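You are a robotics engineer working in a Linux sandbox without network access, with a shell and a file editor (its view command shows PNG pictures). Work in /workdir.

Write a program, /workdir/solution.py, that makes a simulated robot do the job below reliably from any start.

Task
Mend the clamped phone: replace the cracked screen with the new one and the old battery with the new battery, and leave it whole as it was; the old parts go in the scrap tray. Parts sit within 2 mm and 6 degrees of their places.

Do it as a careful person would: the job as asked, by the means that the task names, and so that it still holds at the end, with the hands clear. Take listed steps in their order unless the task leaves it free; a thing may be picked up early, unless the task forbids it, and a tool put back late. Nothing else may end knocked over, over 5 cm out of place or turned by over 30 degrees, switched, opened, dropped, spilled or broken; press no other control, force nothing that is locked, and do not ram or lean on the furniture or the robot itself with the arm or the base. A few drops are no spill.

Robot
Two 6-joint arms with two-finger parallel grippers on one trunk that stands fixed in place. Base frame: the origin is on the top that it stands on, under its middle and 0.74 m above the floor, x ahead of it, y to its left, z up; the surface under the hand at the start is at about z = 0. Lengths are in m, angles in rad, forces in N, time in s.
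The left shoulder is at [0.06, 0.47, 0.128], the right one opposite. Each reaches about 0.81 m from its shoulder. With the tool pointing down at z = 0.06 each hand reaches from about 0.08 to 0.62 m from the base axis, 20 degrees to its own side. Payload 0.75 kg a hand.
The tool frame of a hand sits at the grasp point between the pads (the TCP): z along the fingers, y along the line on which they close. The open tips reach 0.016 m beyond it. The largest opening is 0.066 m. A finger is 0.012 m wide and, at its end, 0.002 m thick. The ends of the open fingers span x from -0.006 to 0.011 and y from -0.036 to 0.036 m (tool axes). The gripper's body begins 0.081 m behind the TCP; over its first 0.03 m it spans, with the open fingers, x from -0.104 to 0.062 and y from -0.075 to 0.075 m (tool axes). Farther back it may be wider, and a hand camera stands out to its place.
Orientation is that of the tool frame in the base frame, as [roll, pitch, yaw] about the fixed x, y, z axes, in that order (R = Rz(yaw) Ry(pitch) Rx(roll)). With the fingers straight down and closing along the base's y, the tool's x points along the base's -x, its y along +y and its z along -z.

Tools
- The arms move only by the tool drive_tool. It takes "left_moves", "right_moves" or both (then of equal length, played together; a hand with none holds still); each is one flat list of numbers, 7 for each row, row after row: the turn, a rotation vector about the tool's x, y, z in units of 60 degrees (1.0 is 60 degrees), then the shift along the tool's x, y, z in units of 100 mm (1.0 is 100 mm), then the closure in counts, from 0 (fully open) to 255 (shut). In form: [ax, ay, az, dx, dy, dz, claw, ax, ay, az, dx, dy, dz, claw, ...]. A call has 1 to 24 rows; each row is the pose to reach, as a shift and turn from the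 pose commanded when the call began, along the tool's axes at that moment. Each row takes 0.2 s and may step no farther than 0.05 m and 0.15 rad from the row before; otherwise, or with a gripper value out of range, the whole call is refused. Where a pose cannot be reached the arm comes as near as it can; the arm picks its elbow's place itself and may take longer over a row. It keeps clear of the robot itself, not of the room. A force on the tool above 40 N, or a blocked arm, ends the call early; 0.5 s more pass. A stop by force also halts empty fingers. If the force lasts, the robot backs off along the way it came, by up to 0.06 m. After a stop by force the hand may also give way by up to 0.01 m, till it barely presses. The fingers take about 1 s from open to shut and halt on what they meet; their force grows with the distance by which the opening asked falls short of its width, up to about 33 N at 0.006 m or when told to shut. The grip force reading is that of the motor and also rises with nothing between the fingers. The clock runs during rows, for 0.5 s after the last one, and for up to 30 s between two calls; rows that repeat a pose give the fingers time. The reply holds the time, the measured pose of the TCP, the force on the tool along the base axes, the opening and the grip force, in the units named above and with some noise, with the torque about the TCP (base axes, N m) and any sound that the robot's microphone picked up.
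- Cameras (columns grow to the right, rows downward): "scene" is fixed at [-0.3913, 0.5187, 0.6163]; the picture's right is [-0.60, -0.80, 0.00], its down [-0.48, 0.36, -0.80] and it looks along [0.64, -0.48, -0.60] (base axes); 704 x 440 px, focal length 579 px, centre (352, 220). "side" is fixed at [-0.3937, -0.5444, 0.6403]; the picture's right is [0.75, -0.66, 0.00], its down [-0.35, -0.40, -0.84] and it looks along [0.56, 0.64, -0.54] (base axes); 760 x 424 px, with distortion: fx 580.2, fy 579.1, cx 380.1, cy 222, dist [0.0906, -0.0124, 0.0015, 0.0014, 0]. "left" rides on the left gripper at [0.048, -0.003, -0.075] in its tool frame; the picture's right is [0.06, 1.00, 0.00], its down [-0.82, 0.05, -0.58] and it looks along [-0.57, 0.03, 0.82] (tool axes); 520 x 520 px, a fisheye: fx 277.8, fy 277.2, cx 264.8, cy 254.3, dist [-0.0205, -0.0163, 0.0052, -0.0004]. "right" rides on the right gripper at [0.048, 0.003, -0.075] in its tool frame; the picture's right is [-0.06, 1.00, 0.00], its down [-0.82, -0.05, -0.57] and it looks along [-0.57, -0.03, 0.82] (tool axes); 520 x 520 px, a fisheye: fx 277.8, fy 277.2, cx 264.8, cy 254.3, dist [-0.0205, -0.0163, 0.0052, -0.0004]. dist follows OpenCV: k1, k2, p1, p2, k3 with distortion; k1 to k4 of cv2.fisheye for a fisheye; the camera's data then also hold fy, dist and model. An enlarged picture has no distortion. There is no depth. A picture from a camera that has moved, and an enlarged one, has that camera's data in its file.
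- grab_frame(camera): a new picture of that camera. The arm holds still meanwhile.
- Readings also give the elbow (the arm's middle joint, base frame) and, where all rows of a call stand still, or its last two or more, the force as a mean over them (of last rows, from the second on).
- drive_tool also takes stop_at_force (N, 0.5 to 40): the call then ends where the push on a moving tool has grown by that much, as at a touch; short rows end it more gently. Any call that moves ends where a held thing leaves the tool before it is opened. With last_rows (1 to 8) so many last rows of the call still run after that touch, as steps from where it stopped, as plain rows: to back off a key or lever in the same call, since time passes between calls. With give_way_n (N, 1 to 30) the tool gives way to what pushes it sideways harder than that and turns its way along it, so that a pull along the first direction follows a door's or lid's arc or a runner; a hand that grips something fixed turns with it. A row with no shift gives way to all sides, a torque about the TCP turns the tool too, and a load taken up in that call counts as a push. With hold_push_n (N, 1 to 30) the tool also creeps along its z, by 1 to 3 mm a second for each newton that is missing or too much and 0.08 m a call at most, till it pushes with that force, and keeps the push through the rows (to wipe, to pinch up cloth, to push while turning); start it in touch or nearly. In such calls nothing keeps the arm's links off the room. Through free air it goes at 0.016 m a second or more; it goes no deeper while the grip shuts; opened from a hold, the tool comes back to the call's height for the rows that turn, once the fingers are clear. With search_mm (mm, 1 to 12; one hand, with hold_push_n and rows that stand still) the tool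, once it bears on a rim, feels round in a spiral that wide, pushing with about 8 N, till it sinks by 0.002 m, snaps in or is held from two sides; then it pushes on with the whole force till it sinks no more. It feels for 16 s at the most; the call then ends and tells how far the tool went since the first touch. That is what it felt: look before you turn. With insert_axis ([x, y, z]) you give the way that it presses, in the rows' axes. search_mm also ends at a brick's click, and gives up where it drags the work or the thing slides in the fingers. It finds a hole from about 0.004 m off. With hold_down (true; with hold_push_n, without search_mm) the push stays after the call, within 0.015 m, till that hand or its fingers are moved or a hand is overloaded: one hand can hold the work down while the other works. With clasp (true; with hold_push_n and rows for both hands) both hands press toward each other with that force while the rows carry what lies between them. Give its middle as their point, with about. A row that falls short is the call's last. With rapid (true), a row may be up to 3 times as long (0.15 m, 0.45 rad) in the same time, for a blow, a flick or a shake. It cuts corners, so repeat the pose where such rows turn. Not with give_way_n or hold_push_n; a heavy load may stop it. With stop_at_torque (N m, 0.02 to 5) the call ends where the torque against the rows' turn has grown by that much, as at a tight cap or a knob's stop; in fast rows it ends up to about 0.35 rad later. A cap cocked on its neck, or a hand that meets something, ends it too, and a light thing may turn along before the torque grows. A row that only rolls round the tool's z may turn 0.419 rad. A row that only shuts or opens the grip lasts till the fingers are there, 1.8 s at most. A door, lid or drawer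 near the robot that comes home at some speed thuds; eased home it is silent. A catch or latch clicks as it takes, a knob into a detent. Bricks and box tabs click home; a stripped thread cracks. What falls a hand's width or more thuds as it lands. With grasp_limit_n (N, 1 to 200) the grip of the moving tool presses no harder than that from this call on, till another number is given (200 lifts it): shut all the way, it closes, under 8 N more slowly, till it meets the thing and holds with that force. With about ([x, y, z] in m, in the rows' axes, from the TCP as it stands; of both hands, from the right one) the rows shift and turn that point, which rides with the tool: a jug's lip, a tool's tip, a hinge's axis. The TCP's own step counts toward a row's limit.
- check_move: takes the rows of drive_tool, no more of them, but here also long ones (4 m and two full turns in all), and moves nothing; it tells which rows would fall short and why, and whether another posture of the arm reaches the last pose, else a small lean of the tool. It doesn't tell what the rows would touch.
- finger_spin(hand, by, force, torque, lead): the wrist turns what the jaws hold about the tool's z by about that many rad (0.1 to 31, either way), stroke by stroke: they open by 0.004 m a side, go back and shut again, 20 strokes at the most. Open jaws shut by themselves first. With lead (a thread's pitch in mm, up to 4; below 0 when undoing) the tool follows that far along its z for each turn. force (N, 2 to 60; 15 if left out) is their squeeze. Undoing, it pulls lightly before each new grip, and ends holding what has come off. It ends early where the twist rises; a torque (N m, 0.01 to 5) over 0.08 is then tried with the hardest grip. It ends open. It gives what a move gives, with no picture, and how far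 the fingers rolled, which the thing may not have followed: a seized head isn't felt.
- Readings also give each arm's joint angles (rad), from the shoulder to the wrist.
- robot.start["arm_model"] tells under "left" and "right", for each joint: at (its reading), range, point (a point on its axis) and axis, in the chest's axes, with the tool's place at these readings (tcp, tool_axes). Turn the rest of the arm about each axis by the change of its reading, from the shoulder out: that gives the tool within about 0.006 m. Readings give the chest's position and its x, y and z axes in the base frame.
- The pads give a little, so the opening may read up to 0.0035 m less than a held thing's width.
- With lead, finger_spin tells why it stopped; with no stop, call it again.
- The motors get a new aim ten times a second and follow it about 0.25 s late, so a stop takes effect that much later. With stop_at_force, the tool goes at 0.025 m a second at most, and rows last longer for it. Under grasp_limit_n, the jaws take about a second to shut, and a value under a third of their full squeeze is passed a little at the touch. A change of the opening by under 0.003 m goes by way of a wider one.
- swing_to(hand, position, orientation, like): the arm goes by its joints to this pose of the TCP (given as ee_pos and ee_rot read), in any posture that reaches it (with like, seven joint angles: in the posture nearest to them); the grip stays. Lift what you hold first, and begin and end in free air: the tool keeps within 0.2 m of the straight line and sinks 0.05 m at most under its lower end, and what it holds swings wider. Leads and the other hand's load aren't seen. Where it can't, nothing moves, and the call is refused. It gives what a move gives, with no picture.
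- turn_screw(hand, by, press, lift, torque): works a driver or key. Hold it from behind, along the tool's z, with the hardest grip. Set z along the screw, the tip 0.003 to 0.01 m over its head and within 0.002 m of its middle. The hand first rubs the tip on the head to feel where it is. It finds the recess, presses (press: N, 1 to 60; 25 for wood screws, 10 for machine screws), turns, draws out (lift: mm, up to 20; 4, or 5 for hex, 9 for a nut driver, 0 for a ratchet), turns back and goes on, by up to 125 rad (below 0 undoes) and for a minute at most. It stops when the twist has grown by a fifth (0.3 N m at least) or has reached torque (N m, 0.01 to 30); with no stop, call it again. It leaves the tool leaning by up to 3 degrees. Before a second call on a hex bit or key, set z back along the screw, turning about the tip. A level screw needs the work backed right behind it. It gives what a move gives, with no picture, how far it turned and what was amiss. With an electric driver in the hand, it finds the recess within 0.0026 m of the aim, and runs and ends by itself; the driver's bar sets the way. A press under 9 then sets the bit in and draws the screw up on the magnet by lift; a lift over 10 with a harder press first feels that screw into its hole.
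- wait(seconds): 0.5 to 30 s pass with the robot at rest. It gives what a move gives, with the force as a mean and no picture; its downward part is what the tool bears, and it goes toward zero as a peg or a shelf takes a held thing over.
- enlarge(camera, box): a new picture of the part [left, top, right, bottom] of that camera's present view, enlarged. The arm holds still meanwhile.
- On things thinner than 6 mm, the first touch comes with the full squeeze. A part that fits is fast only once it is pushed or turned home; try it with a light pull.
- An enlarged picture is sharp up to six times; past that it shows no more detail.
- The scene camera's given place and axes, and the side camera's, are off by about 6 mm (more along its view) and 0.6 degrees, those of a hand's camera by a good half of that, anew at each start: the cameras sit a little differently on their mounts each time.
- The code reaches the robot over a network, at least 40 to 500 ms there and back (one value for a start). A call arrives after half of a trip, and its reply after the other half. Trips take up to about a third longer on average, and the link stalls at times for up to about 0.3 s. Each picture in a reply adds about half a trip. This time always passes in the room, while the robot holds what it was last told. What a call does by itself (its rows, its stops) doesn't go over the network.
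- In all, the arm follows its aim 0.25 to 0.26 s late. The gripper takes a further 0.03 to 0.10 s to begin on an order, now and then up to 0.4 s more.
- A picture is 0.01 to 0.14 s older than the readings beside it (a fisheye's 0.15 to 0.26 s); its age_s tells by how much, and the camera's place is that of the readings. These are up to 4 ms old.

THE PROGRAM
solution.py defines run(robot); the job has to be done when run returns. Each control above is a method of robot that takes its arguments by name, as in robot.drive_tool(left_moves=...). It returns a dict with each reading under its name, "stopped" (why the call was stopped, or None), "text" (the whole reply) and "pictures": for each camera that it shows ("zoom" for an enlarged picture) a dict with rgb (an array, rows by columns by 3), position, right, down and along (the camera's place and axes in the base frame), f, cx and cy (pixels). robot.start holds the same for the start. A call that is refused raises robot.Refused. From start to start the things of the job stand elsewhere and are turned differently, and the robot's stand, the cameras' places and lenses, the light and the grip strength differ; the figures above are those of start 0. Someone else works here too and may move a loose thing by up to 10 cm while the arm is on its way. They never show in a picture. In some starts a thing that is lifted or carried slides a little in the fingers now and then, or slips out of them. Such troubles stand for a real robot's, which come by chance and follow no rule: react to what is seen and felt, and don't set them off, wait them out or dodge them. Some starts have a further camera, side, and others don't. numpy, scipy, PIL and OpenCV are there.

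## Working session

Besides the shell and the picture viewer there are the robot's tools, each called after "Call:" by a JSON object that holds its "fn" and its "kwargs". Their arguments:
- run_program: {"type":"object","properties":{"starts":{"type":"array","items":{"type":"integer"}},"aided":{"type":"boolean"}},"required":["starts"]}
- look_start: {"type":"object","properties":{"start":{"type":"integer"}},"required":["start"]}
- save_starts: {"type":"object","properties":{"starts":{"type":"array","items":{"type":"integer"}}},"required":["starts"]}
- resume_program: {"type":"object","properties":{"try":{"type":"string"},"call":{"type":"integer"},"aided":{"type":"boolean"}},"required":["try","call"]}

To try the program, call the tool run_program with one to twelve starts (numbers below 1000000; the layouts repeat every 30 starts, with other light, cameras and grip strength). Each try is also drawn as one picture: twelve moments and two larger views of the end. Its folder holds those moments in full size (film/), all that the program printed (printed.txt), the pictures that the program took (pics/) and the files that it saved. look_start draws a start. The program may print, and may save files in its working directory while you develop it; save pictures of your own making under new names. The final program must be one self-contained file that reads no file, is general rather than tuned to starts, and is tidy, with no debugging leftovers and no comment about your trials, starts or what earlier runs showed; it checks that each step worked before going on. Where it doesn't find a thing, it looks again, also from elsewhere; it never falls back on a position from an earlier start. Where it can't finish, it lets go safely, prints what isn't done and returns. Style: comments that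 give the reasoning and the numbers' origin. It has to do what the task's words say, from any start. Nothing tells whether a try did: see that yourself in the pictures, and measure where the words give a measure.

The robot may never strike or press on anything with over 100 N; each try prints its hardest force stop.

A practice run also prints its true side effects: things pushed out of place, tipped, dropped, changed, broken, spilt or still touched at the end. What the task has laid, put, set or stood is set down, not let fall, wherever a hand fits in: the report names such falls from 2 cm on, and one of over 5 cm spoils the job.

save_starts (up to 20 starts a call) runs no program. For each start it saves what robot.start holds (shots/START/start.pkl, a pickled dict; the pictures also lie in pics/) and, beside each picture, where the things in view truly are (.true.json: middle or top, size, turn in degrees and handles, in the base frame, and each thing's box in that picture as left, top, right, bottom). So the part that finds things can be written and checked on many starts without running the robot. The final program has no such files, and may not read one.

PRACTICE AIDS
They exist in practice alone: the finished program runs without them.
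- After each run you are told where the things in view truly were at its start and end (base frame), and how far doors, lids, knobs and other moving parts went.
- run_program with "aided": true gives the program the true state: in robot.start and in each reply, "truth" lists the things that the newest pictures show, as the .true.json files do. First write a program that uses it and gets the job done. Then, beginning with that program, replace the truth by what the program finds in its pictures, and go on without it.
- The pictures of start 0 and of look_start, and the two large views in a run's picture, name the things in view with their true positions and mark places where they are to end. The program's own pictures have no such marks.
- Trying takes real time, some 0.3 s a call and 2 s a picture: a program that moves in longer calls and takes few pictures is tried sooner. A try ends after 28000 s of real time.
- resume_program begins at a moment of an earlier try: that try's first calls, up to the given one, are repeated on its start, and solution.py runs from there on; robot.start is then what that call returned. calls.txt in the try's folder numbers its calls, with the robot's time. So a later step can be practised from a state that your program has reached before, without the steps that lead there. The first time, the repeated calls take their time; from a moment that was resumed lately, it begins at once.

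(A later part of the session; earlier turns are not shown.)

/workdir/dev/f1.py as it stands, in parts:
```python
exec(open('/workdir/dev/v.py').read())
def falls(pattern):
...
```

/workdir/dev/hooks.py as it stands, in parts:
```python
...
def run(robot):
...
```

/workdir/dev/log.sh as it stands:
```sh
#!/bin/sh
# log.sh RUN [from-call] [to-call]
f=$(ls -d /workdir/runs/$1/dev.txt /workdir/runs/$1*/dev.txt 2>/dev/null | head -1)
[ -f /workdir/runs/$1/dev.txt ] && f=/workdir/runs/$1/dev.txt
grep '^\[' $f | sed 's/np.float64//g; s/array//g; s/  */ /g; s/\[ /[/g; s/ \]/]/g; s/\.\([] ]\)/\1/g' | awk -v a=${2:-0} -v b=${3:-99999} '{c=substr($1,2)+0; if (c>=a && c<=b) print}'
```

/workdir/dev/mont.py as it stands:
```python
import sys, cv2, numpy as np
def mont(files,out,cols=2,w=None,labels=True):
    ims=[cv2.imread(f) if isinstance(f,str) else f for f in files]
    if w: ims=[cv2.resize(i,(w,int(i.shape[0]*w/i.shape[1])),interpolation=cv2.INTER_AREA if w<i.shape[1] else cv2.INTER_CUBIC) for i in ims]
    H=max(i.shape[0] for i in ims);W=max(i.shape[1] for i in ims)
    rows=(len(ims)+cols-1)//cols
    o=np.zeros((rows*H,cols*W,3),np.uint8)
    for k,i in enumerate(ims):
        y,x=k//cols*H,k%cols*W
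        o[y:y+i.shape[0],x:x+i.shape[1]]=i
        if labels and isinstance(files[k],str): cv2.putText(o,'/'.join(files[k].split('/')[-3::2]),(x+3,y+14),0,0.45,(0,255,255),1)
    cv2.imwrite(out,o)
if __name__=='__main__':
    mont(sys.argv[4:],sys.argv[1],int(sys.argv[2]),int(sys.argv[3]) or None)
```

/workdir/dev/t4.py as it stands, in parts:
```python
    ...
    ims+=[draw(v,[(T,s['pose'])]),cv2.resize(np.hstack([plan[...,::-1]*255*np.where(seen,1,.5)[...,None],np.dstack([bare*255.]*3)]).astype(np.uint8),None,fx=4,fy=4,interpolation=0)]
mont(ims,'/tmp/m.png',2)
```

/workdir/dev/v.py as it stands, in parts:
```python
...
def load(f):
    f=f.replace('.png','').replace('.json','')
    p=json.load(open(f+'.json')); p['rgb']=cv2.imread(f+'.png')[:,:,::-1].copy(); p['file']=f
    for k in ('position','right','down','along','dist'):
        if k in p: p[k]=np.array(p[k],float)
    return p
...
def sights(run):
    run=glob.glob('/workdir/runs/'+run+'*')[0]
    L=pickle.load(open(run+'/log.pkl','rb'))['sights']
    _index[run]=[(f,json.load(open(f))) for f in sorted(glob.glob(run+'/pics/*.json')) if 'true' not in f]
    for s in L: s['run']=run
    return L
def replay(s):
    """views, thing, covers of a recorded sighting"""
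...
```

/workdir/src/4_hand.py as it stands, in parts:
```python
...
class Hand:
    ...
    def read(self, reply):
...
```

Call:
{"fn": "resume_program", "kwargs": {"try": "029_start11", "call": 314, "aided": true}}

```text
start 11: the program ran to its end; ended at 717 s after 198 calls; force stops 0; side effects: none; picture: runs/044_start11/film.png
truly, at the start (base frame, m): new battery middle [0.314, 0.317, 0.014], turned -86.0 degrees; new screen middle [0.25, 0.408, 0.007], turned 10.0 degrees; cracked screen middle [0.193, 0.06, 0.027], turned -90.0 degrees; scrap top [0.218, -0.185, 0.004], turned -90.0 degrees; parts board middle [0.333, 0.06, 0.006], turned -90.0 degrees; leaflet middle [0.516, 0.088, 0.133], turned -95.0 degrees; scrap tray middle [0.218, -0.185, 0.012], turned -90.0 degrees; parts board middle [0.272, 0.315, 0.006], turned -86.0 degrees; front shell middle [0.286, 0.615, 0.011], turned -90.0 degrees; earpiece middle [0.225, 0.57, 0.007], turned -90.0 degrees; parts board middle [0.223, 0.615, 0.006], turned -90.0 degrees; key mat middle [0.161, 0.575, 0.015], turned -90.0 degrees; display window middle [0.225, 0.655, 0.013], turned -90.0 degrees; small display middle [0.161, 0.66, 0.014], turned -90.0 degrees; leaflet middle [0.467, 0.82, 0.133], turned -90.0 degrees
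truly, at the end (base frame, m): new battery middle [0.193, 0.055, 0.023], turned -90.0 degrees; new screen middle [0.193, 0.06, 0.027], turned -90.0 degrees; cracked screen middle [0.198, -0.185, 0.007], turned -90.0 degrees; old battery middle [0.254, -0.18, 0.006], turned -90.0 degrees; scrap top [0.218, -0.185, 0.004], turned -90.0 degrees; parts board middle [0.272, 0.315, 0.006], turned -86.0 degrees; scrap tray middle [0.218, -0.185, 0.012], turned -90.0 degrees; key mat middle [0.161, 0.575, 0.015], turned -90.0 degrees; front shell middle [0.286, 0.615, 0.011], turned -90.0 degrees; parts board middle [0.333, 0.06, 0.006], turned -90.0 degrees; parts board middle [0.223, 0.615, 0.006], turned -90.0 degrees; leaflet middle [0.516, 0.088, 0.133], turned -95.0 degrees; display window middle [0.225, 0.655, 0.013], turned -90.0 degrees; small display middle [0.161, 0.66, 0.014], turned -90.0 degrees
/workdir/runs/029_start11/state8_314.pkl 0.009687577262515198
The phone is mended.
512 END cpu 31
```

```bash
cd /workdir; dev/log.sh 041_start27 0 920 | grep -v 'glide\|errors\|follow clamp\|search' | cut -c1-170
```

```text
[727 0.0] ==== STEP 8 put back the coil plate
[727 0.0] grasp coil plate left square at [0 0] width 42.6 rise 0.0 depth 3.9
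[731 1079.4] open left 48.6 -> 48.8 0.0
[734 1080.5] follow coil plate 0.90 moved [1.78 0.45 -0.08] [0.1 -0.3 -0.1] in clamp [-94.19 59.16 4.02] [0.4 0.1 -0.2]
[734 1080.5] grasp coil plate left square at [0 0] width 42.6 rise 0.0 depth 4.0
[738 1084.5] follow coil plate 0.92 moved [-0.04 0.15 0.14] [-0.1 0 -0.1] in clamp [-94.23 59.31 4.16] [0.3 0.1 -0.3]
[740 1088.6] settle left 2 [0.25 0.35 0.49] [-0 0 -0.1]
[743 1089.8] follow coil plate 0.91 moved [0.06 0.12 -0.17] [-0.1 -0 0] in clamp [-94.17 59.44 3.98] [0.3 0.1 -0.2]
[744 1092.5] touch left 1 [1.3 0.34 -0.32] [-0.1 0.1 -0.1]
[751 1098.3] follow coil plate 0.93 moved [-0.11 -0.09 0.14] [0 -0 -0.1] in clamp [-94.27 59.35 4.12] [0.3 0 -0.3]
[752 1100.8] open left 0 -> 42.0 32.5
[756 1106.4] follow coil plate 0.89 moved [0.04 0.27 -0.16] [-0.2 -0.1 -0.1] in clamp [-93.21 59.21 49.07] [-0.1 -0.2 0]
[756 1106.4] hold [0.04 -0.07 3.17] [-0.1 -0.1 -0.1]
[761 1112.3] follow coil plate 0.62 moved [0.02 -0.03 0.06] [0.1 0 -0] in clamp [0.33 -9.94 45.57] [0.1 -0.1 0.2]
[761 1112.3] hold [0.06 -0.1 3.23] [-0 -0.1 -0.1]
[762 1114.9] settle left 1 [0.69 -0.09 0.9] [-0 0 0.1]
[765 1116.1] follow coil plate 0.83 moved [-0 -0.02 -0.02] [0.2 0 0] in clamp [-0.23 -10.36 30.97] [0.1 0 -0.1]
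[765 1116.1] hold [0.06 -0.12 3.21] [0.2 -0 -0.1]
[768 1122.0] settle left 3 [0.26 -0.39 0.73] [0.1 0.1 -0.1]
[771 1123.2] follow coil plate 0.85 moved [-0 0.04 0.03] [0.1 -0.1 -0] in clamp [-0.23 -11.02 28.38] [0.1 0.1 0]
[771 1123.2] hold [0.05 -0.08 3.24] [0.2 -0.1 -0.1]
[772 1125.7] HEARD snap
[773 1127.4] push 3 tip [0 -11.11 23.74] [[-1.1, -1.5, 7.8] 42.0
[774 1129.5] open left 48.6 -> 48.7 0.1
[779 1134.2] follow coil plate 0.91 moved [-0.09 0.22 0.16] [0.4 -0.1 0.1] in clamp [-0.02 -10.94 27.14] [0.3 -0.2 0.1]
[779 1134.2] off_seat 0.46
[779 1134.2] ==== STEP 9 put on the new screen
[779 1134.2] grasp new screen right square at [0 -48] width 59.6 rise 0.0 depth 4.2
[786 1155.5] open right 65.6 -> 66.1 0.0
[789 1156.7] follow new screen 0.96 moved [1.96 -1.35 1.65] [1.1 -0.6 -0.5] in clamp [-60.46 -70.86 7.92] [0.4 -6.8 8]
[789 1156.7] grasp new screen right square at [0 -42] width 59.6 rise 0.0 depth 3.7
[794 1162.2] follow new screen 0.89 moved [0.54 -0.29 -0.22] [-0 0 -0.1] in clamp [-59.86 -71.07 7.77] [0.4 -6.8 7.9]
[796 1166.3] settle right 2 [0.68 0.64 0.48] [-0.1 0.2 0.1]
[801 1169.9] follow new screen 0.90 moved [-0.11 -0.15 -0.3] [0 0 -0] in clamp [-59.91 -71.22 7.47] [0.4 -6.8 7.9]
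[804 1175.7] touch right 3 [-0.27 1.07 -0.62] [-0.1 -0.1 0.1]
[807 1176.8] follow new screen 0.91 moved [0.1 0.3 0.09] [-0.1 -0 -0] in clamp [-59.86 -70.91 7.57] [0.4 -6.8 7.9]
[808 1178.9] open right 0 -> 58.7 32.9
[813 1185.5] follow new screen 0.92 moved [0.4 0.26 0.15] [-0.1 -0 -0.5] in clamp [-62.24 -71.55 48.05] [-0.3 0 7.5]
[813 1185.5] hold [0.4 0.1 3.74] [-0.3 -0.2 -0.5]
[817 1189.8] follow new screen 0.94 moved [-0.02 -0.13 -0.1] [0 -0.1 -0] in clamp [-41.15 2.27 45.4] [0.1 -0.6 0.3]
[817 1189.8] hold [0.38 -0.02 3.64] [-0.2 -0.2 -0.5]
[822 1195.2] follow new screen 0.95 moved [0.02 1.14 -0.08] [-0.5 0.1 0] in clamp [0.55 0.81 45.83] [-0.4 0.2 -0.3]
[822 1195.2] hold [0.41 1.12 3.56] [-0.8 -0.1 -0.5]
[823 1197.8] settle right 1 [0.31 -1 -0.3] [0.2 -0 -0]
[827 1200.1] follow new screen 0.94 moved [-0.01 0.01 0.26] [-0.2 0 -0] in clamp [0.79 -0.21 38.36] [-0.2 -0.1 0]
[827 1200.1] hold [0.39 1.14 3.82] [-1 -0.1 -0.5]
[837 1217.8] settle right 10 [-1.06 -0.19 0.56] [0 -0.3 0.1]
[840 1219.0] follow new screen 0.92 moved [0.1 -0.18 0.36] [-0.3 0.1 0.1] in clamp [0.11 0.97 34.89] [-0.1 -0 -0]
[840 1219.0] hold [0.49 0.96 4.18] [-1.3 -0.1 -0.4]
[846 1229.9] settle right 6 [-0.26 -0.05 -0.68] [0.1 -0.1 0.1]
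[849 1231.1] follow new screen 0.92 moved [-0.04 -0.04 0.11] [-0.1 -0 -0] in clamp [0.27 0.2 35.43] [-0 -0.1 -0.1]
[849 1231.1] hold [0.45 0.93 4.29] [-1.4 -0.1 -0.5]
[853 1238.6] push 3 tip [0.03 -42.11 25.7] [[-0.6, -2.9, 6.3] 58.7
[854 1239.9] open right 65.6 -> 66.2 0.0
[858 1243.4] follow new screen 0.87 moved [-0.35 -0.23 -0.51] [-0.1 -0.2 -0] in clamp [-0.24 0.45 30.68] [0.1 -0.3 0]
[858 1243.4] off_seat 1.85
[859 1246.2] open right 0 -> 0.3 26.2
[867 1256.3] touch right 2 [-0.44 0.32 0.2] [-0.1 0 0]
[868 1258.5] HEARD snap, pop
[868 1258.5] push 4 tip [-0.47 0.8 29.79] [-12 [0.3, -0.3, 7.7] 0.3
[869 1259.9] push 8 tip [-0.43 0.74 29.8] [-12 [1.0, 4.4, 14.6] 0.3
[870 1261.4] push 12 tip [-0.33 0.75 29.8] [-12 [0.5, 2.6, 17.8] 0.3
[871 1262.9] push 16 tip [-0.23 0.65 29.8] [-12 [-0.1, -5.0, 18.1] 0.3
[872 1263.9] HEARD pop
[874 1267.8] open right 65.6 -> 65.1 0.2
[877 1269.1] follow new screen 0.96 moved [0.05 -0.73 0.1] [0.2 -0.1 -0.2] in clamp [-0.19 -0.28 30.78] [0.3 -0.3 -0.1]
[877 1269.1] off_seat 2.16
[877 1269.1] !!!! TROUBLE the new screen lies 2.2 mm off its place and has not clicked
[879 1272.3] open right 66.0 -> 65.1 0.0
[881 1274.5] open left 66.0 -> 65.7 0.0
[881 1274.5] ==== STEP 9 put on the new screen
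[881 1274.5] grasp new screen left square at [0 0] width 59.6 rise 0.0 depth 4.2
[888 1296.1] open left 65.6 -> 65.7 0.1
[892 1298.5] follow new screen 0.99 moved [0.13 -0.16 -0.02] [-0.1 0.4 0] in clamp [-0.06 -0.43 30.76] [0.2 0.1 -0.1]
[892 1298.5] grasp new screen left square at [0 0] width 59.6 rise 0.0 depth 4.2
[895 1303.1] follow new screen 0.92 moved [0.02 0.24 0] [-0.1 -0.1 0.1] in clamp [-0.05 -0.19 30.76] [0.1 -0.1 -0.1]
[896 1305.2] settle left 1 [0.47 -0.14 0.6] [0 0.1 -0.2]
[898 1306.4] follow new screen 0.96 moved [-0.02 0.1 0.04] [-0.2 -0.2 0] in clamp [-0.07 -0.09 30.81] [-0.1 -0.2 -0]
[900 1310.2] touch left 2 [0.27 -0.06 0.28] [0.2 0.2 -0.2]
[902 1311.3] follow new screen 0.89 moved [-0.08 -0.03 -0.18] [0.1 -0 -0] in clamp [-0.15 -0.13 30.63] [0 -0.3 -0.1]
[903 1313.5] open left 0 -> 58.5 33.3
[906 1317.6] follow new screen 1.00 moved [0.06 -0.01 0.01] [0.1 0 -0.2] in clamp [0.43 -0.51 49.44] [-0 0 -0.3]
[906 1317.6] hold [0.06 0.09 4.2] [0 -0.2 -0.2]
[911 1323.4] follow new screen 0.98 moved [0.03 0 0.01] [0 0.1 -0] in clamp [-41.67 0.75 47.48] [0 0.1 0]
[911 1323.4] hold [0.09 0.09 4.2] [0 -0 -0.3]
[916 1329.2] follow new screen 0.99 moved [0 0.03 -0.06] [-0.1 -0.1 -0] in clamp [1.31 2.43 46.87] [0.1 0.1 -0.1]
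[916 1329.2] hold [0.09 0.12 4.14] [-0.1 -0.1 -0.3]
[918 1333.0] settle left 2 [1.28 -0.16 0.29] [0.1 0.2 0.2]
[920 1334.1] follow new screen 0.96 moved [-0.02 0.09 -0.19] [-0.2 -0 0.1] in clamp [-0.32 1.3 37.19] [-0.1 0.1 -0.1]
[920 1334.1] hold [0.07 0.21 3.95] [-0.3 -0.1 -0.2]
```

```bash
cd /workdir; dev/log.sh 043_start27 0 70 | grep -v 'errors' | cut -c1-170; dev/log.sh 042_start14 715 860 | grep -v 'glide\|errors\|follow clamp' | cut -c1-170
```

```text
[41 0.0] ==== STEP 1 scrap the cracked screen
[42 73.3] glide right [210 -29 78] j6 -0.36 [1.76 0.33 0.6] [-0.1 0.4 0]
[43 78.0] glide right [207 -25 78] j6 1.13 [-0.67 0.08 0.83] [0 -0 0]
[44 79.8] glide right [226 -30 110] j6 1.13 [1.3 -0.7 -0.68] [-0 -0.1 -0]
[46 81.0] follow clamp 0.63 moved [1.5 2.07 1.34] [0.2 0.1 0] 
[47 83.7] glide right [196 20 140] j6 1.21 [0.57 -1.1 -1.48] [0.1 -0.1 -0.1]
[50 86.0] follow clamp 0.66 moved [-1.71 -1.82 -0.06] [-0.1 0 0.2] 
[51 89.1] glide right [256 -80 140] j6 1.02 [0.15 0.6 0.88] [-0.1 -0.2 0]
[53 90.3] search cracked screen 0.22 (([169.7, 22.9, 21.9]), (73.9), (4.1)) [0.19, -0.022, 0.024]
[53 90.3] search cracked screen 0.56 (([203.1, -4.7, 32.2]), (-1.1), (5.6)) [0.19, -0.022, 0.024]
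[53 90.3] search cracked screen 0.44 (([200 , 58.8, 30.4]), (4.4), (2.4)) [0.19, -0.022, 0.024]
[53 90.3] search cracked screen 0.34 (([134.2, 97.9, 19.7]), (168.1), (27.1)) [0.19, -0.022, 0.024]
[53 90.3] search cracked screen 0.32 (([134.7, 91.1, 26.3]), (168.3), (26.8)) [0.19, -0.022, 0.024]
[53 90.3] search cracked screen 0.76 (([184.2, -20.6, 39.8]), (2.9), (6.5)) [0.19, -0.022, 0.024]
[53 90.3] search cracked screen 0.75 (([256.2, 88.1, 10.5]), (-1.2), (6.3)) [0.19, -0.022, 0.024]
[53 90.3] search cracked screen 0.83 (([134.7, -155 , 29.9]), (178.9), (28.8)) [0.19, -0.022, 0.024]
[53 90.3] search cracked screen 0.86 (([129.6, -155.7, 27.8]), (179.3), (1.0)) [0.19, -0.022, 0.024]
[53 90.3] JOINT cracked screen 0.53 (([185.7, -23.2, 38.2]), (3.3), (9.7)) [[0.19, -0.022, 0.024], -85.0, 9]
[54 108.8] glide right [280 -90 200] j6 0.96 [1.1 -0.09 0.14] [0.2 -0 -0.3]
[56 109.9] follow clamp 0.60 moved [2.85 2.58 2.07] [0.1 0.1 0.4] 
[56 109.9] search cracked screen 0.65 (([201.7, -16.9, 34.7]), (-1.6), (1.3)) [0.19, -0.022, 0.024]
[57 114.5] glide right [382 -81 200] j6 0.78 [-1.5 1.12 0.26] [-0 -0.1 0]
[59 115.7] search cracked screen 0.95 (([481.8, -7.5, 22.5]), (0.7), (4.4)) [0.19, -0.022, 0.024]
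[59 115.7] grasp cracked screen right square at [0 -30] width 59.6 rise 0.0 depth 4.2
[59 115.7] !!!! TROUBLE a place is out of the arm's reach
[61 120.1] open right 66.0 -> 65.9 0.0
[63 122.1] open left 66.0 -> 66.1 0.1
[63 122.1] ==== STEP 1 scrap the cracked screen
[63 122.1] grasp cracked screen right square at [0 -30] width 59.6 rise 0.0 depth 4.2
[63 122.1] !!!! TROUBLE a place is out of the arm's reach
[65 125.8] open right 66.0 -> 65.9 0.2
[67 127.7] open left 66.0 -> 66.1 0.0
[67 127.7] ==== STEP 1 scrap the cracked screen
[67 127.7] grasp cracked screen right square at [0 -30] width 59.6 rise 0.0 depth 4.2
[67 127.7] !!!! TROUBLE a place is out of the arm's reach
[69 131.1] open right 66.0 -> 65.9 0.1
[727 1201.4] search coil plate 0.99 (([176.5, -193.6, 6.2]), (0.2), (0.4)) [0.176, -0.198, 0.002]
[727 1201.4] JOINT coil plate 0.99 (([176.4, -193.6, 4.3]), (0.2), (0.9)) [[0.176, -0.198, 0.002], -90.0, 0]
[727 1201.4] grasp coil plate right square at [0 0] width 42.6 rise 0.0 depth 3.8
[731 1213.5] open right 48.6 -> 48.9 0.0
[734 1214.8] follow coil plate 0.98 moved [1.16 0.18 1.4] [-0.5 0.9 -0] in clamp [-118.72 -156.12 5.69] [-0.1 0.1 0.1]
[734 1214.8] grasp coil plate right square at [0 0] width 42.6 rise 0.0 depth 4.0
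[738 1219.4] follow coil plate 0.97 moved [0.18 -0.01 -0.62] [0 -0 0] in clamp [-118.55 -156.14 5.07] [-0 0.1 0.1]
[741 1226.0] settle right 3 [-0.88 -0.31 -0.42] [0 -0.2 -0]
[744 1227.2] follow coil plate 0.98 moved [0.16 -0.04 -0.32] [0 0.1 0] in clamp [-118.38 -156.18 4.75] [-0 0.2 0.1]
[747 1233.8] touch right 3 [-0.24 -0.09 0.06] [-0.1 0.2 0.1]
[750 1235.2] follow coil plate 0.97 moved [0.13 0.19 -0.27] [0 0.1 0.1] in clamp [-118.26 -155.99 4.48] [-0 0.2 0.2]
[751 1238.4] open right 0 -> 41.7 33.3
[755 1244.3] follow coil plate 0.99 moved [0.08 -0.01 -0.09] [0.1 0 0.1] in clamp [-118.41 -155.95 48.43] [0.1 0 0.3]
[755 1244.3] hold [0.08 -0.17 3.7] [0.3 -0 0.1]
[760 1251.5] follow coil plate 0.91 moved [0.08 0.01 0.04] [-0.2 -0.2 -0.1] in clamp [-1.7 -8.95 46.74] [-0.5 -0.3 0.1]
[760 1251.5] hold [0.16 -0.17 3.74] [0.1 -0.2 0]
[762 1256.7] settle right 2 [1.3 0.28 0.93] [-0.1 0.2 -0.1]
[767 1260.7] follow coil plate 0.85 moved [-0.07 0.06 0.03] [0 0.2 0.1] in clamp [-0.5 -11.85 31.46] [-0.2 0.2 0.2]
[767 1260.7] hold [0.09 -0.11 3.77] [0.1 -0.1 0.1]
[768 1263.6] settle right 1 [-0.09 -0.46 0.91] [0 0 0.1]
[771 1264.9] follow coil plate 0.90 moved [0.01 -0.06 0.05] [0.1 0 -0] in clamp [0.49 -11.07 28.3] [0 0 -0]
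[771 1264.9] hold [0.1 -0.17 3.82] [0.1 -0 0.1]
[773 1269.7] HEARD snap
[773 1269.7] push 3 tip [-0.05 -11 23.27] [[-0.7, -0.2, 6.5] 41.7
[774 1271.5] open right 48.6 -> 48.8 0.0
[780 1277.9] follow coil plate 0.97 moved [-0.16 0.06 -0.03] [0 -0.2 0.1] in clamp [-0.1 -11.09 27.07] [0 -0.1 0]
[780 1277.9] off_seat 0.26
[780 1277.9] ==== STEP 9 put on the new screen
[780 1277.9] grasp new screen right square at [0 36] width 59.6 rise 0.0 depth 4.1
[782 1283.5] open right 65.6 -> 65.7 0.1
[785 1284.8] follow new screen 0.88 moved [-3.47 6.35 2.69] [-3.5 5 1.6] in clamp [-65.82 17.31 9.61] [-8.5 -0.8 166.9]
[785 1284.8] grasp new screen right square at [0 24] width 59.6 rise 0.0 depth 3.9
[789 1290.2] follow new screen 0.93 moved [0.04 -0.12 -0.15] [-0.1 0.2 -0] in clamp [-65.82 17.43 9.46] [-8.7 -0.8 166.9]
[790 1293.2] settle right 1 [-0.91 0.23 -0.09] [-0.2 -0.2 0.2]
[793 1294.5] follow new screen 0.93 moved [0.04 0.05 0.11] [0 -0.1 -0] in clamp [-65.89 17.4 9.57] [-8.6 -0.8 166.9]
[794 1297.5] touch right 1 [0.71 0.23 0.03] [-0.2 0.1 0.3]
[797 1298.8] follow new screen 0.94 moved [0.01 -0.04 -0.13] [-0 0 0] in clamp [-65.87 17.43 9.44] [-8.7 -0.8 166.9]
[798 1302.0] open right 0 -> 58.6 33.0
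[803 1309.2] follow new screen 0.42 moved [-0.03 -0.69 0.98] [7.1 -1.2 0.2] in clamp [-69.24 20.95 49.6] [3.3 10.1 167]
[803 1309.2] !!!! TROUBLE the new screen is not where it was
[807 1317.8] open right 65.6 -> 66.2 0.2
[809 1321.7] open right 66.0 -> 66.2 0.0
[811 1323.8] open left 66.0 -> 65.5 0.1
[811 1323.8] ==== STEP 9 put on the new screen
[823 1343.3] search new screen 0.74 (([227.3, -16.4, 18]), (165.4), (2.8)) [0.224, -0.019, 0.015]
[823 1343.3] JOINT new screen 0.89 (([225.6, -16.2, 17]), (165.5), (24.2)) [[0.224, -0.019, 0.015], 75.0, 24]
[823 1343.3] grasp new screen left UPRIGHT at [4 30] width 56.5 rise 24.5 depth 4.2
[828 1363.4] open left 62.49281523401027 -> 62.7 0.0
[833 1367.3] follow new screen 0.92 moved [0.87 0.01 -1.12] [1.1 0.5 0.7] in clamp [-70.79 21.17 15.62] [-35.4 5.8 162.4]
[833 1367.3] grasp new screen right UPRIGHT at [4 30] width 56.3 rise 25.0 depth 3.7
[840 1391.5] open right 62.32065361633322 -> 61.8 0.1
[845 1395.4] follow new screen 0.87 moved [0.07 -0.09 0.34] [-1.2 0.2 -0.8] in clamp [-70.96 21.31 15.89] [-35.8 3.9 161.8]
[845 1395.4] grasp new screen right UPRIGHT at [4 30] width 56.2 rise 25.2 depth 3.1
[851 1409.4] grasp new screen right UPRIGHT at [4 30] width 56.2 rise 25.2 depth 3.1
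[855 1421.2] open right 62.24219848891264 -> 61.8 0.1
[858 1422.5] follow new screen 0.89 moved [-0.08 -0.08 -0.03] [-0 -0.3 0.1] in clamp [-70.86 21.37 15.9] [-35.5 3.9 162]
[858 1422.5] grasp new screen right UPRIGHT at [4 30] width 56.3 rise 24.9 depth 3.3
```

```bash
cd /workdir; ls runs/041_start27/pics | grep png | head -3; ls runs/041_start27/o* | head; dev/log.sh 038_start27 680 730 | grep -v 'glide\|errors\|follow clamp\|search' | cut -c1-170 | tail -22; dev/log.sh 044_start11 440 520 | grep -v 'glide\|errors\|follow clamp\|search' | cut -c1-170 | tail -22; ls runs/042_start14/o08* runs/043_start27/o*
```

```text
1000_zoom.png
1008_left.png
1009_zoom.png
runs/041_start27/o0761_coil_plate.jpg
[684 1010.6] follow bracket 0.97 moved [0.2 0.26 0.21] [-0.4 -0 0.1] in clamp [119.77 146.41 4.39] [0.6 0.4 40.7]
[685 1013.0] touch left 1 [1.56 -0.18 -0.09] [0.1 0.2 -0.1]
[689 1015.4] follow bracket 0.99 moved [-0 -0.07 -0.59] [-1 -0.1 -0] in clamp [119.8 146.36 3.8] [-0.3 -0.1 40.7]
[690 1017.7] touch left 1 [-0.86 -0.1 -0.25] [0.1 -0.1 -0.1]
[693 1018.9] follow bracket 0.99 moved [-0.02 -0.38 0.01] [-0.2 -0.1 0.1] in clamp [120.04 146.06 3.82] [-0.5 -0.3 40.8]
[694 1020.8] open left 0 -> 29.3 33.0
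[698 1026.6] follow bracket 0.84 moved [0.06 0.87 0.72] [-2.3 0.1 0] in clamp [119.63 146.54 50.2] [-2.4 -0.8 40.8]
[698 1026.6] hold [0.05 1.42 4.49] [-2.5 -0.1 0]
[704 1035.1] follow bracket 0.82 moved [0.03 -0.12 -2.3] [3.7 0 0.1] in clamp [-0.9 34.54 42.74] [4.2 -0.8 -0.2]
[704 1035.1] hold [0.09 1.2 2.19] [1.2 -0.1 0.1]
[706 1039.5] settle left 2 [0.2 -1.37 0.29] [-0.2 -0.1 0.3]
[711 1043.0] follow bracket 0.97 moved [-0.04 -0.45 -0.68] [-0.3 -0.1 0.1] in clamp [-1.22 34.44 31.3] [-0.3 -0.3 -0.2]
[711 1043.0] hold [0.05 0.77 1.5] [0.9 -0.1 0.2]
[713 1047.1] settle left 2 [-0.24 0.41 -0.11] [-0 0 0.2]
[716 1048.3] follow bracket 1.00 moved [0.01 0.02 -0.11] [-0.3 -0.1 0.1] in clamp [0.47 34.8 28.59] [-0.3 -0.1 -0.1]
[716 1048.3] hold [0.07 0.79 1.39] [0.6 -0.2 0.3]
[717 1050.7] HEARD snap
[718 1052.3] push 3 tip [0.24 34.2 25.94] [127 [0.3, -2.6, 8.3] 29.0
[719 1054.5] open left 35.6 -> 36.4 0.1
[724 1059.1] follow bracket 1.00 moved [-0.24 0.03 -0.54] [-0.1 -0 -0.1] in clamp [0.07 35.03 26.78] [-0 -0 0.3]
[724 1059.1] off_seat 0.18
[727 1069.0] END cpu 14
[461 642.9] follow new screen 0.98 moved [0 0.03 -0.01] [-0 -0 0] in clamp [-40.04 -1 44.82] [0.2 0.3 -0.1]
[461 642.9] hold [0.1 1.13 3.98] [0.2 0.1 -0]
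[464 646.0] follow new screen 1.00 moved [0.02 0.01 -0.01] [-0 0 -0] in clamp [1.5 1.27 45.07] [0.3 0.1 -0]
[464 646.0] hold [0.12 1.13 3.97] [0.2 0.1 -0]
[467 651.1] settle left 3 [0.22 -0.5 1.28] [0.1 0.3 0]
[469 652.2] follow new screen 0.97 moved [0.04 0.1 -0.16] [-0.2 0.1 0.1] in clamp [-0.45 0.29 36.37] [0.1 0.2 0.1]
[469 652.2] hold [0.16 1.23 3.82] [-0.1 0.2 0]
[479 668.5] settle left 10 [-1.03 0.19 0.1] [-0 -0.2 -0]
[481 669.6] follow new screen 0.87 moved [0.02 0 0] [-0 0 0] in clamp [0.21 -1.01 34.59] [-0.2 0 0]
[481 669.6] hold [0.17 1.23 3.82] [-0.1 0.2 0]
[491 685.7] settle left 10 [-0.64 -0.31 0.05] [-0.1 -0.1 0.1]
[493 686.7] follow new screen 0.96 moved [0.02 0.01 -0.02] [-0 -0 0] in clamp [-0.3 -0.63 34.73] [-0.2 -0.2 -0.1]
[493 686.7] hold [0.19 1.24 3.8] [-0.1 0.2 0]
[500 698.0] settle left 7 [-0.28 0.43 -0.14] [-0.1 0 -0]
[502 699.0] follow new screen 0.91 moved [-0.07 -0.07 0.14] [0.2 -0.1 -0.1] in clamp [0.47 -0.36 34.95] [0.1 -0.2 0]
[502 699.0] hold [0.12 1.17 3.94] [0.1 0.1 -0.1]
[504 702.5] HEARD snap
[504 702.5] push 3 tip [-0.18 -0.99 25.31] [127 [0.5, -1.3, 6.8] 58.7
[505 703.6] open left 65.6 -> 66.1 0.1
[509 706.9] follow new screen 0.90 moved [0.19 -0.21 0.06] [-0.2 0.1 0.1] in clamp [0.12 -0.02 29.31] [-0.1 0 -0.1]
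[509 706.9] off_seat 0.22
[512 716.7] END cpu 31
runs/042_start14/o0803_new_screen.jpg
runs/042_start14/o0823_new_screen.jpg
runs/042_start14/o0883_new_screen.jpg
runs/043_start27/o0046_clamp.jpg
runs/043_start27/o0050_clamp.jpg
runs/043_start27/o0053_cracked_screen.jpg
runs/043_start27/o0056_clamp.jpg
runs/043_start27/o0056_cracked_screen.jpg
```

```bash
cd /workdir; ls runs/041_start27/pics | grep png | sed -n '1,200p' | tr '\n' ' ' | cut -c1-900; echo; python3 - <<'E'
import json,glob
exec(open('/workdir/dev/v.py').read())
S=sights('041_start27')
fs=[]
for c,n in ((779,'coil plate'),(877,'new screen'),(892,'new screen')):
    s=[s for s in S if s['call']==c and s['name']==n][0]
    v,_,_=replay(s); fs+=[x.file+'.png' for x in v]
print(fs)
import subprocess; subprocess.run(['python3','dev/mont.py','/tmp/m.png','3','520']+fs)
E
```

```text
1000_zoom.png 1008_left.png 1009_zoom.png 1017_left.png 1018_zoom.png 1021_left.png 1022_zoom.png 1025_left.png 1028_left.png 1032_left.png 1036_left.png 1039_left.png 1042_left.png 1047_left.png 1054_left.png 1055_zoom.png 1058_left.png 1059_zoom.png 1067_left.png 1068_zoom.png 1076_left.png 1077_zoom.png 1080_left.png 1081_zoom.png 1086_left.png 1089_left.png 1093_left.png 1096_left.png 1103_left.png 1106_left.png 1111_left.png 1118_left.png 1119_zoom.png 1122_left.png 1123_zoom.png 1131_left.png 1132_zoom.png 1140_left.png 1141_zoom.png 1144_left.png 1145_zoom.png 1150_left.png 1155_left.png 1160_left.png 1164_left.png 1167_left.png 1170_left.png 1173_left.png 1180_left.png 1187_left.png 1188_zoom.png 1191_left.png 1192_zoom.png 1201_left.png 1202_zoom.png 1210_left.png 1211_zoom.png 1214_left.png 1215_zoom.png 1219_left.png 1223_left.png 1227_left.png 1231_left.png 1234_left.png 1237

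['/workdir/runs/041_start27/pics/840_left.png', '/workdir/runs/041_start27/pics/841_zoom.png', '/workdir/runs/041_start27/pics/940_right.png', '/workdir/runs/041_start27/pics/941_zoom.png', '/workdir/runs/041_start27/pics/956_left.png', '/workdir/runs/041_start27/pics/957_zoom.png']
```

View /tmp/m.png

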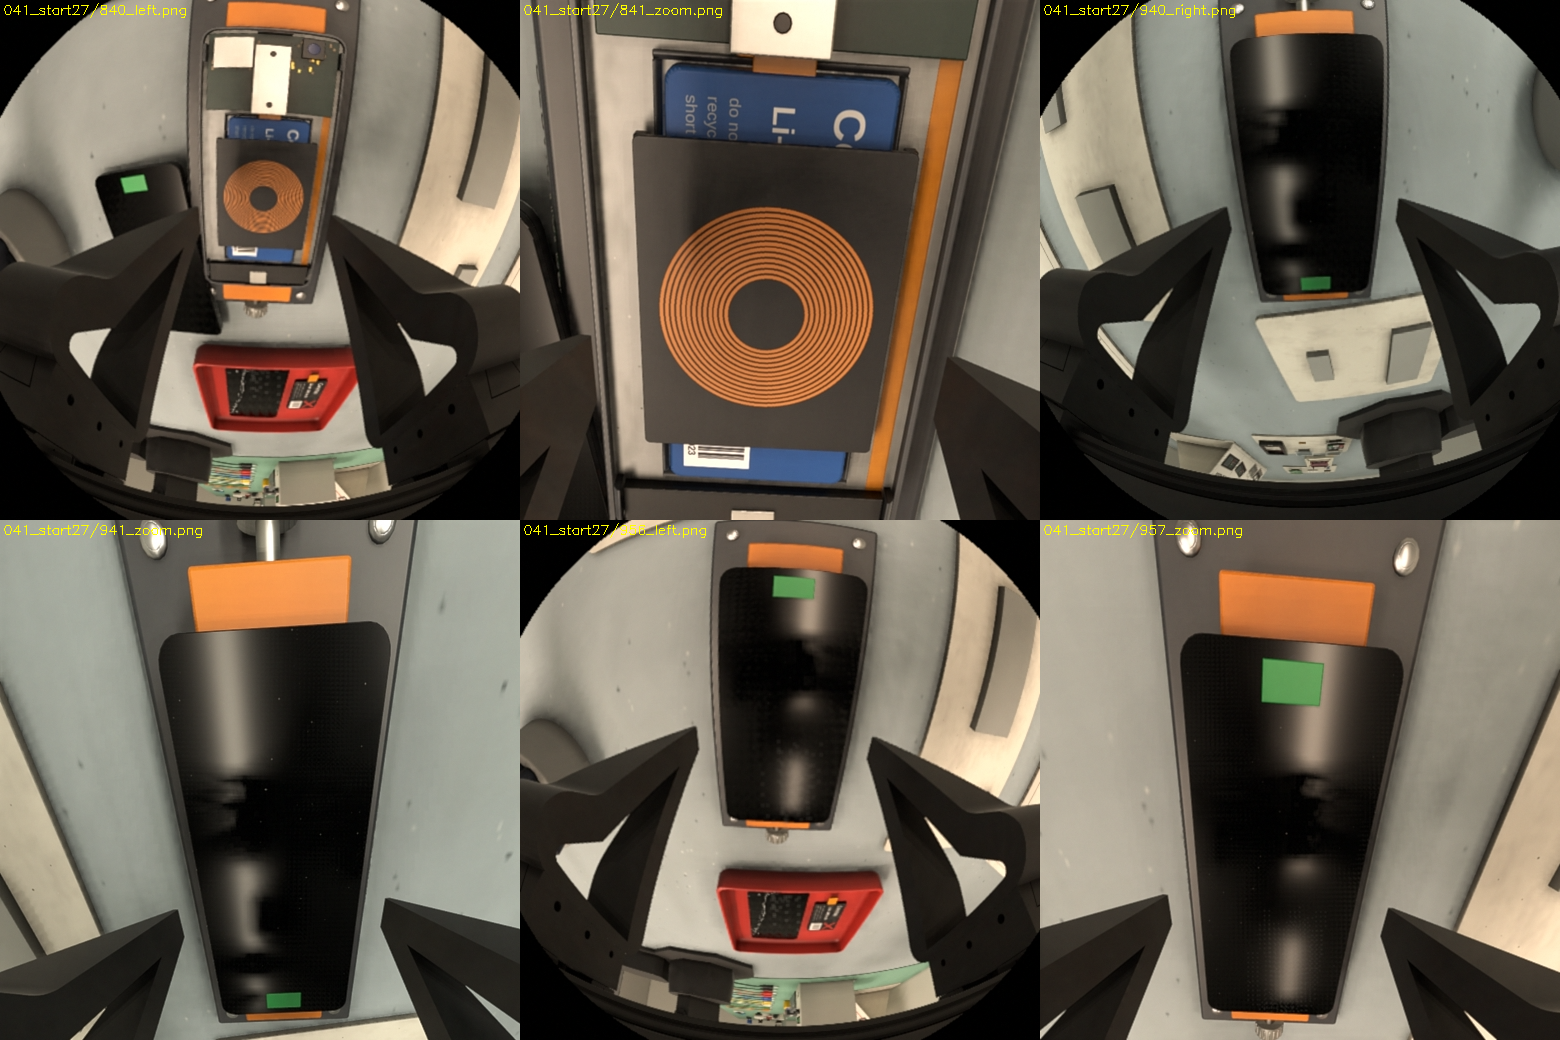

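```bash
cd /workdir; python3 - <<'E'
import json,glob
exec(open('/workdir/dev/v.py').read())
fs=[]
for run,cs in (('038_start27',(716,724)),('041_start27',(734,761,765,771))):
  S=sights(run)
  for c in cs:
    s=[s for s in S if s['call']==c][-1]
    v,_,_=replay(s); fs+=[v[0].file+'.png']
print(fs)
import subprocess; subprocess.run(['python3','dev/mont.py','/tmp/m.png','3','520']+fs)
L=pickle.load(open('runs/041_start27/log.pkl','rb'))['log']
for c,n,kw,r in L[:60]:
    if r.get('heard'): print(c,r['heard'])
E
grep -n . runs/041_start27/calls.txt | sed -n '720,735p' | cut -c1-200
```

```text
['/workdir/runs/038_start27/pics/775_left.png', '/workdir/runs/038_start27/pics/783_left.png', '/workdir/runs/041_start27/pics/794_left.png', '/workdir/runs/041_start27/pics/822_left.png', '/workdir/runs/041_start27/pics/826_left.png', '/workdir/runs/041_start27/pics/832_left.png']
772 snap
720:720 1056.4 s drive_tool
721:721 1057.6 s wait
722:722 1058.8 s wait
723:723 1058.9 s grab_frame
724:724 1059.2 s enlarge
725:725 1062.5 s drive_tool
726:726 1065.8 s drive_tool
727:727 1068.7 s drive_tool
728:728 1072.1 s drive_tool
729:729 1075.0 s drive_tool
730:730 1078.1 s drive_tool
731:731 1079.4 s drive_tool
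732:732 1080.5 s wait
733:733 1080.7 s grab_frame
734:734 1081.0 s enlarge
735:735 1083.3 s drive_tool
```

View /tmp/m.png

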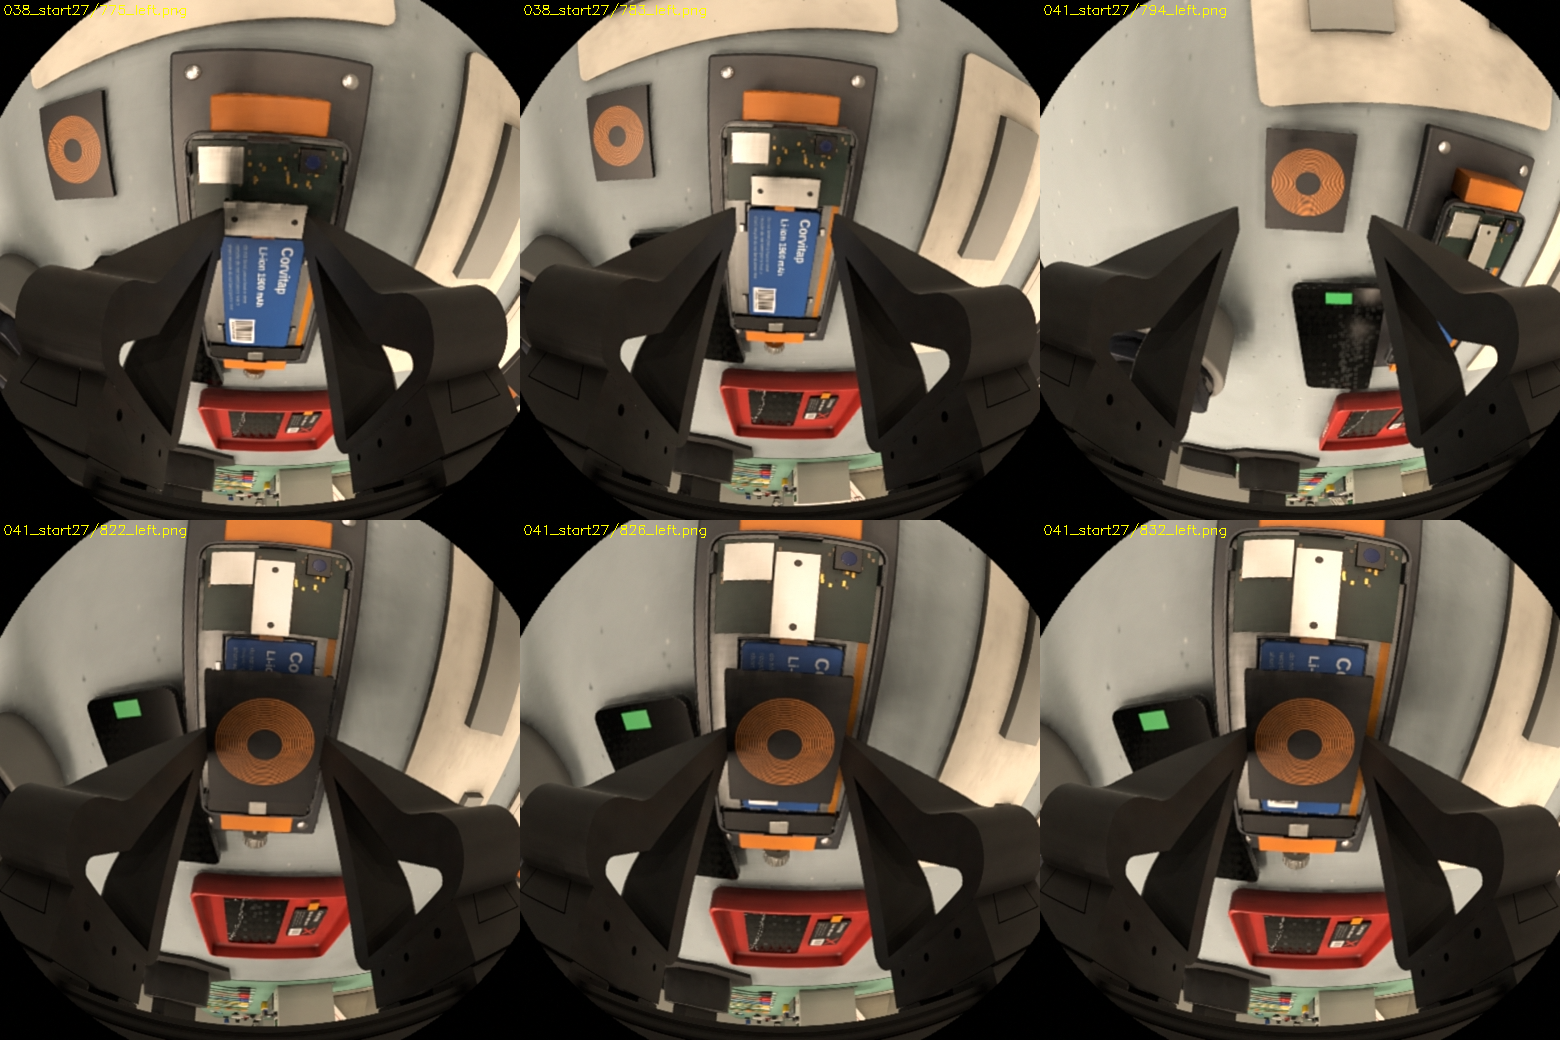

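```bash
cd /workdir; ls runs/041_start27/pics | grep png | sort -n | head -5; ls runs/041_start27/film; python3 dev/mont.py /tmp/m.png 2 900 runs/042_start14/o0803_new_screen.jpg runs/042_start14/o0823_new_screen.jpg runs/043_start27/o0053_cracked_screen.jpg runs/043_start27/o0056_cracked_screen.jpg; diff <(cut -d' ' -f1,2,4 runs/041_start27/calls.txt | head -727) <(cut -d' ' -f1,2,4 runs/038_start27/calls.txt) | head -8
```

```text
794_left.png
795_zoom.png
798_left.png
799_zoom.png
804_left.png
00_840s.png
01_885s.png
02_982s.png
03_1034s.png
04_1148s.png
05_1209s.png
06_1341s.png
07_1414s.png
08_1569s.png
09_1653s.png
10_1833s.png
11_1840s.png
685,687c685,687
< 685 1012.9 drive_tool
< 686 1014.1 wait
< 687 1015.3 wait
---
> 685 1013.0 drive_tool
> 686 1014.2 wait
> 687 1015.4 wait
```

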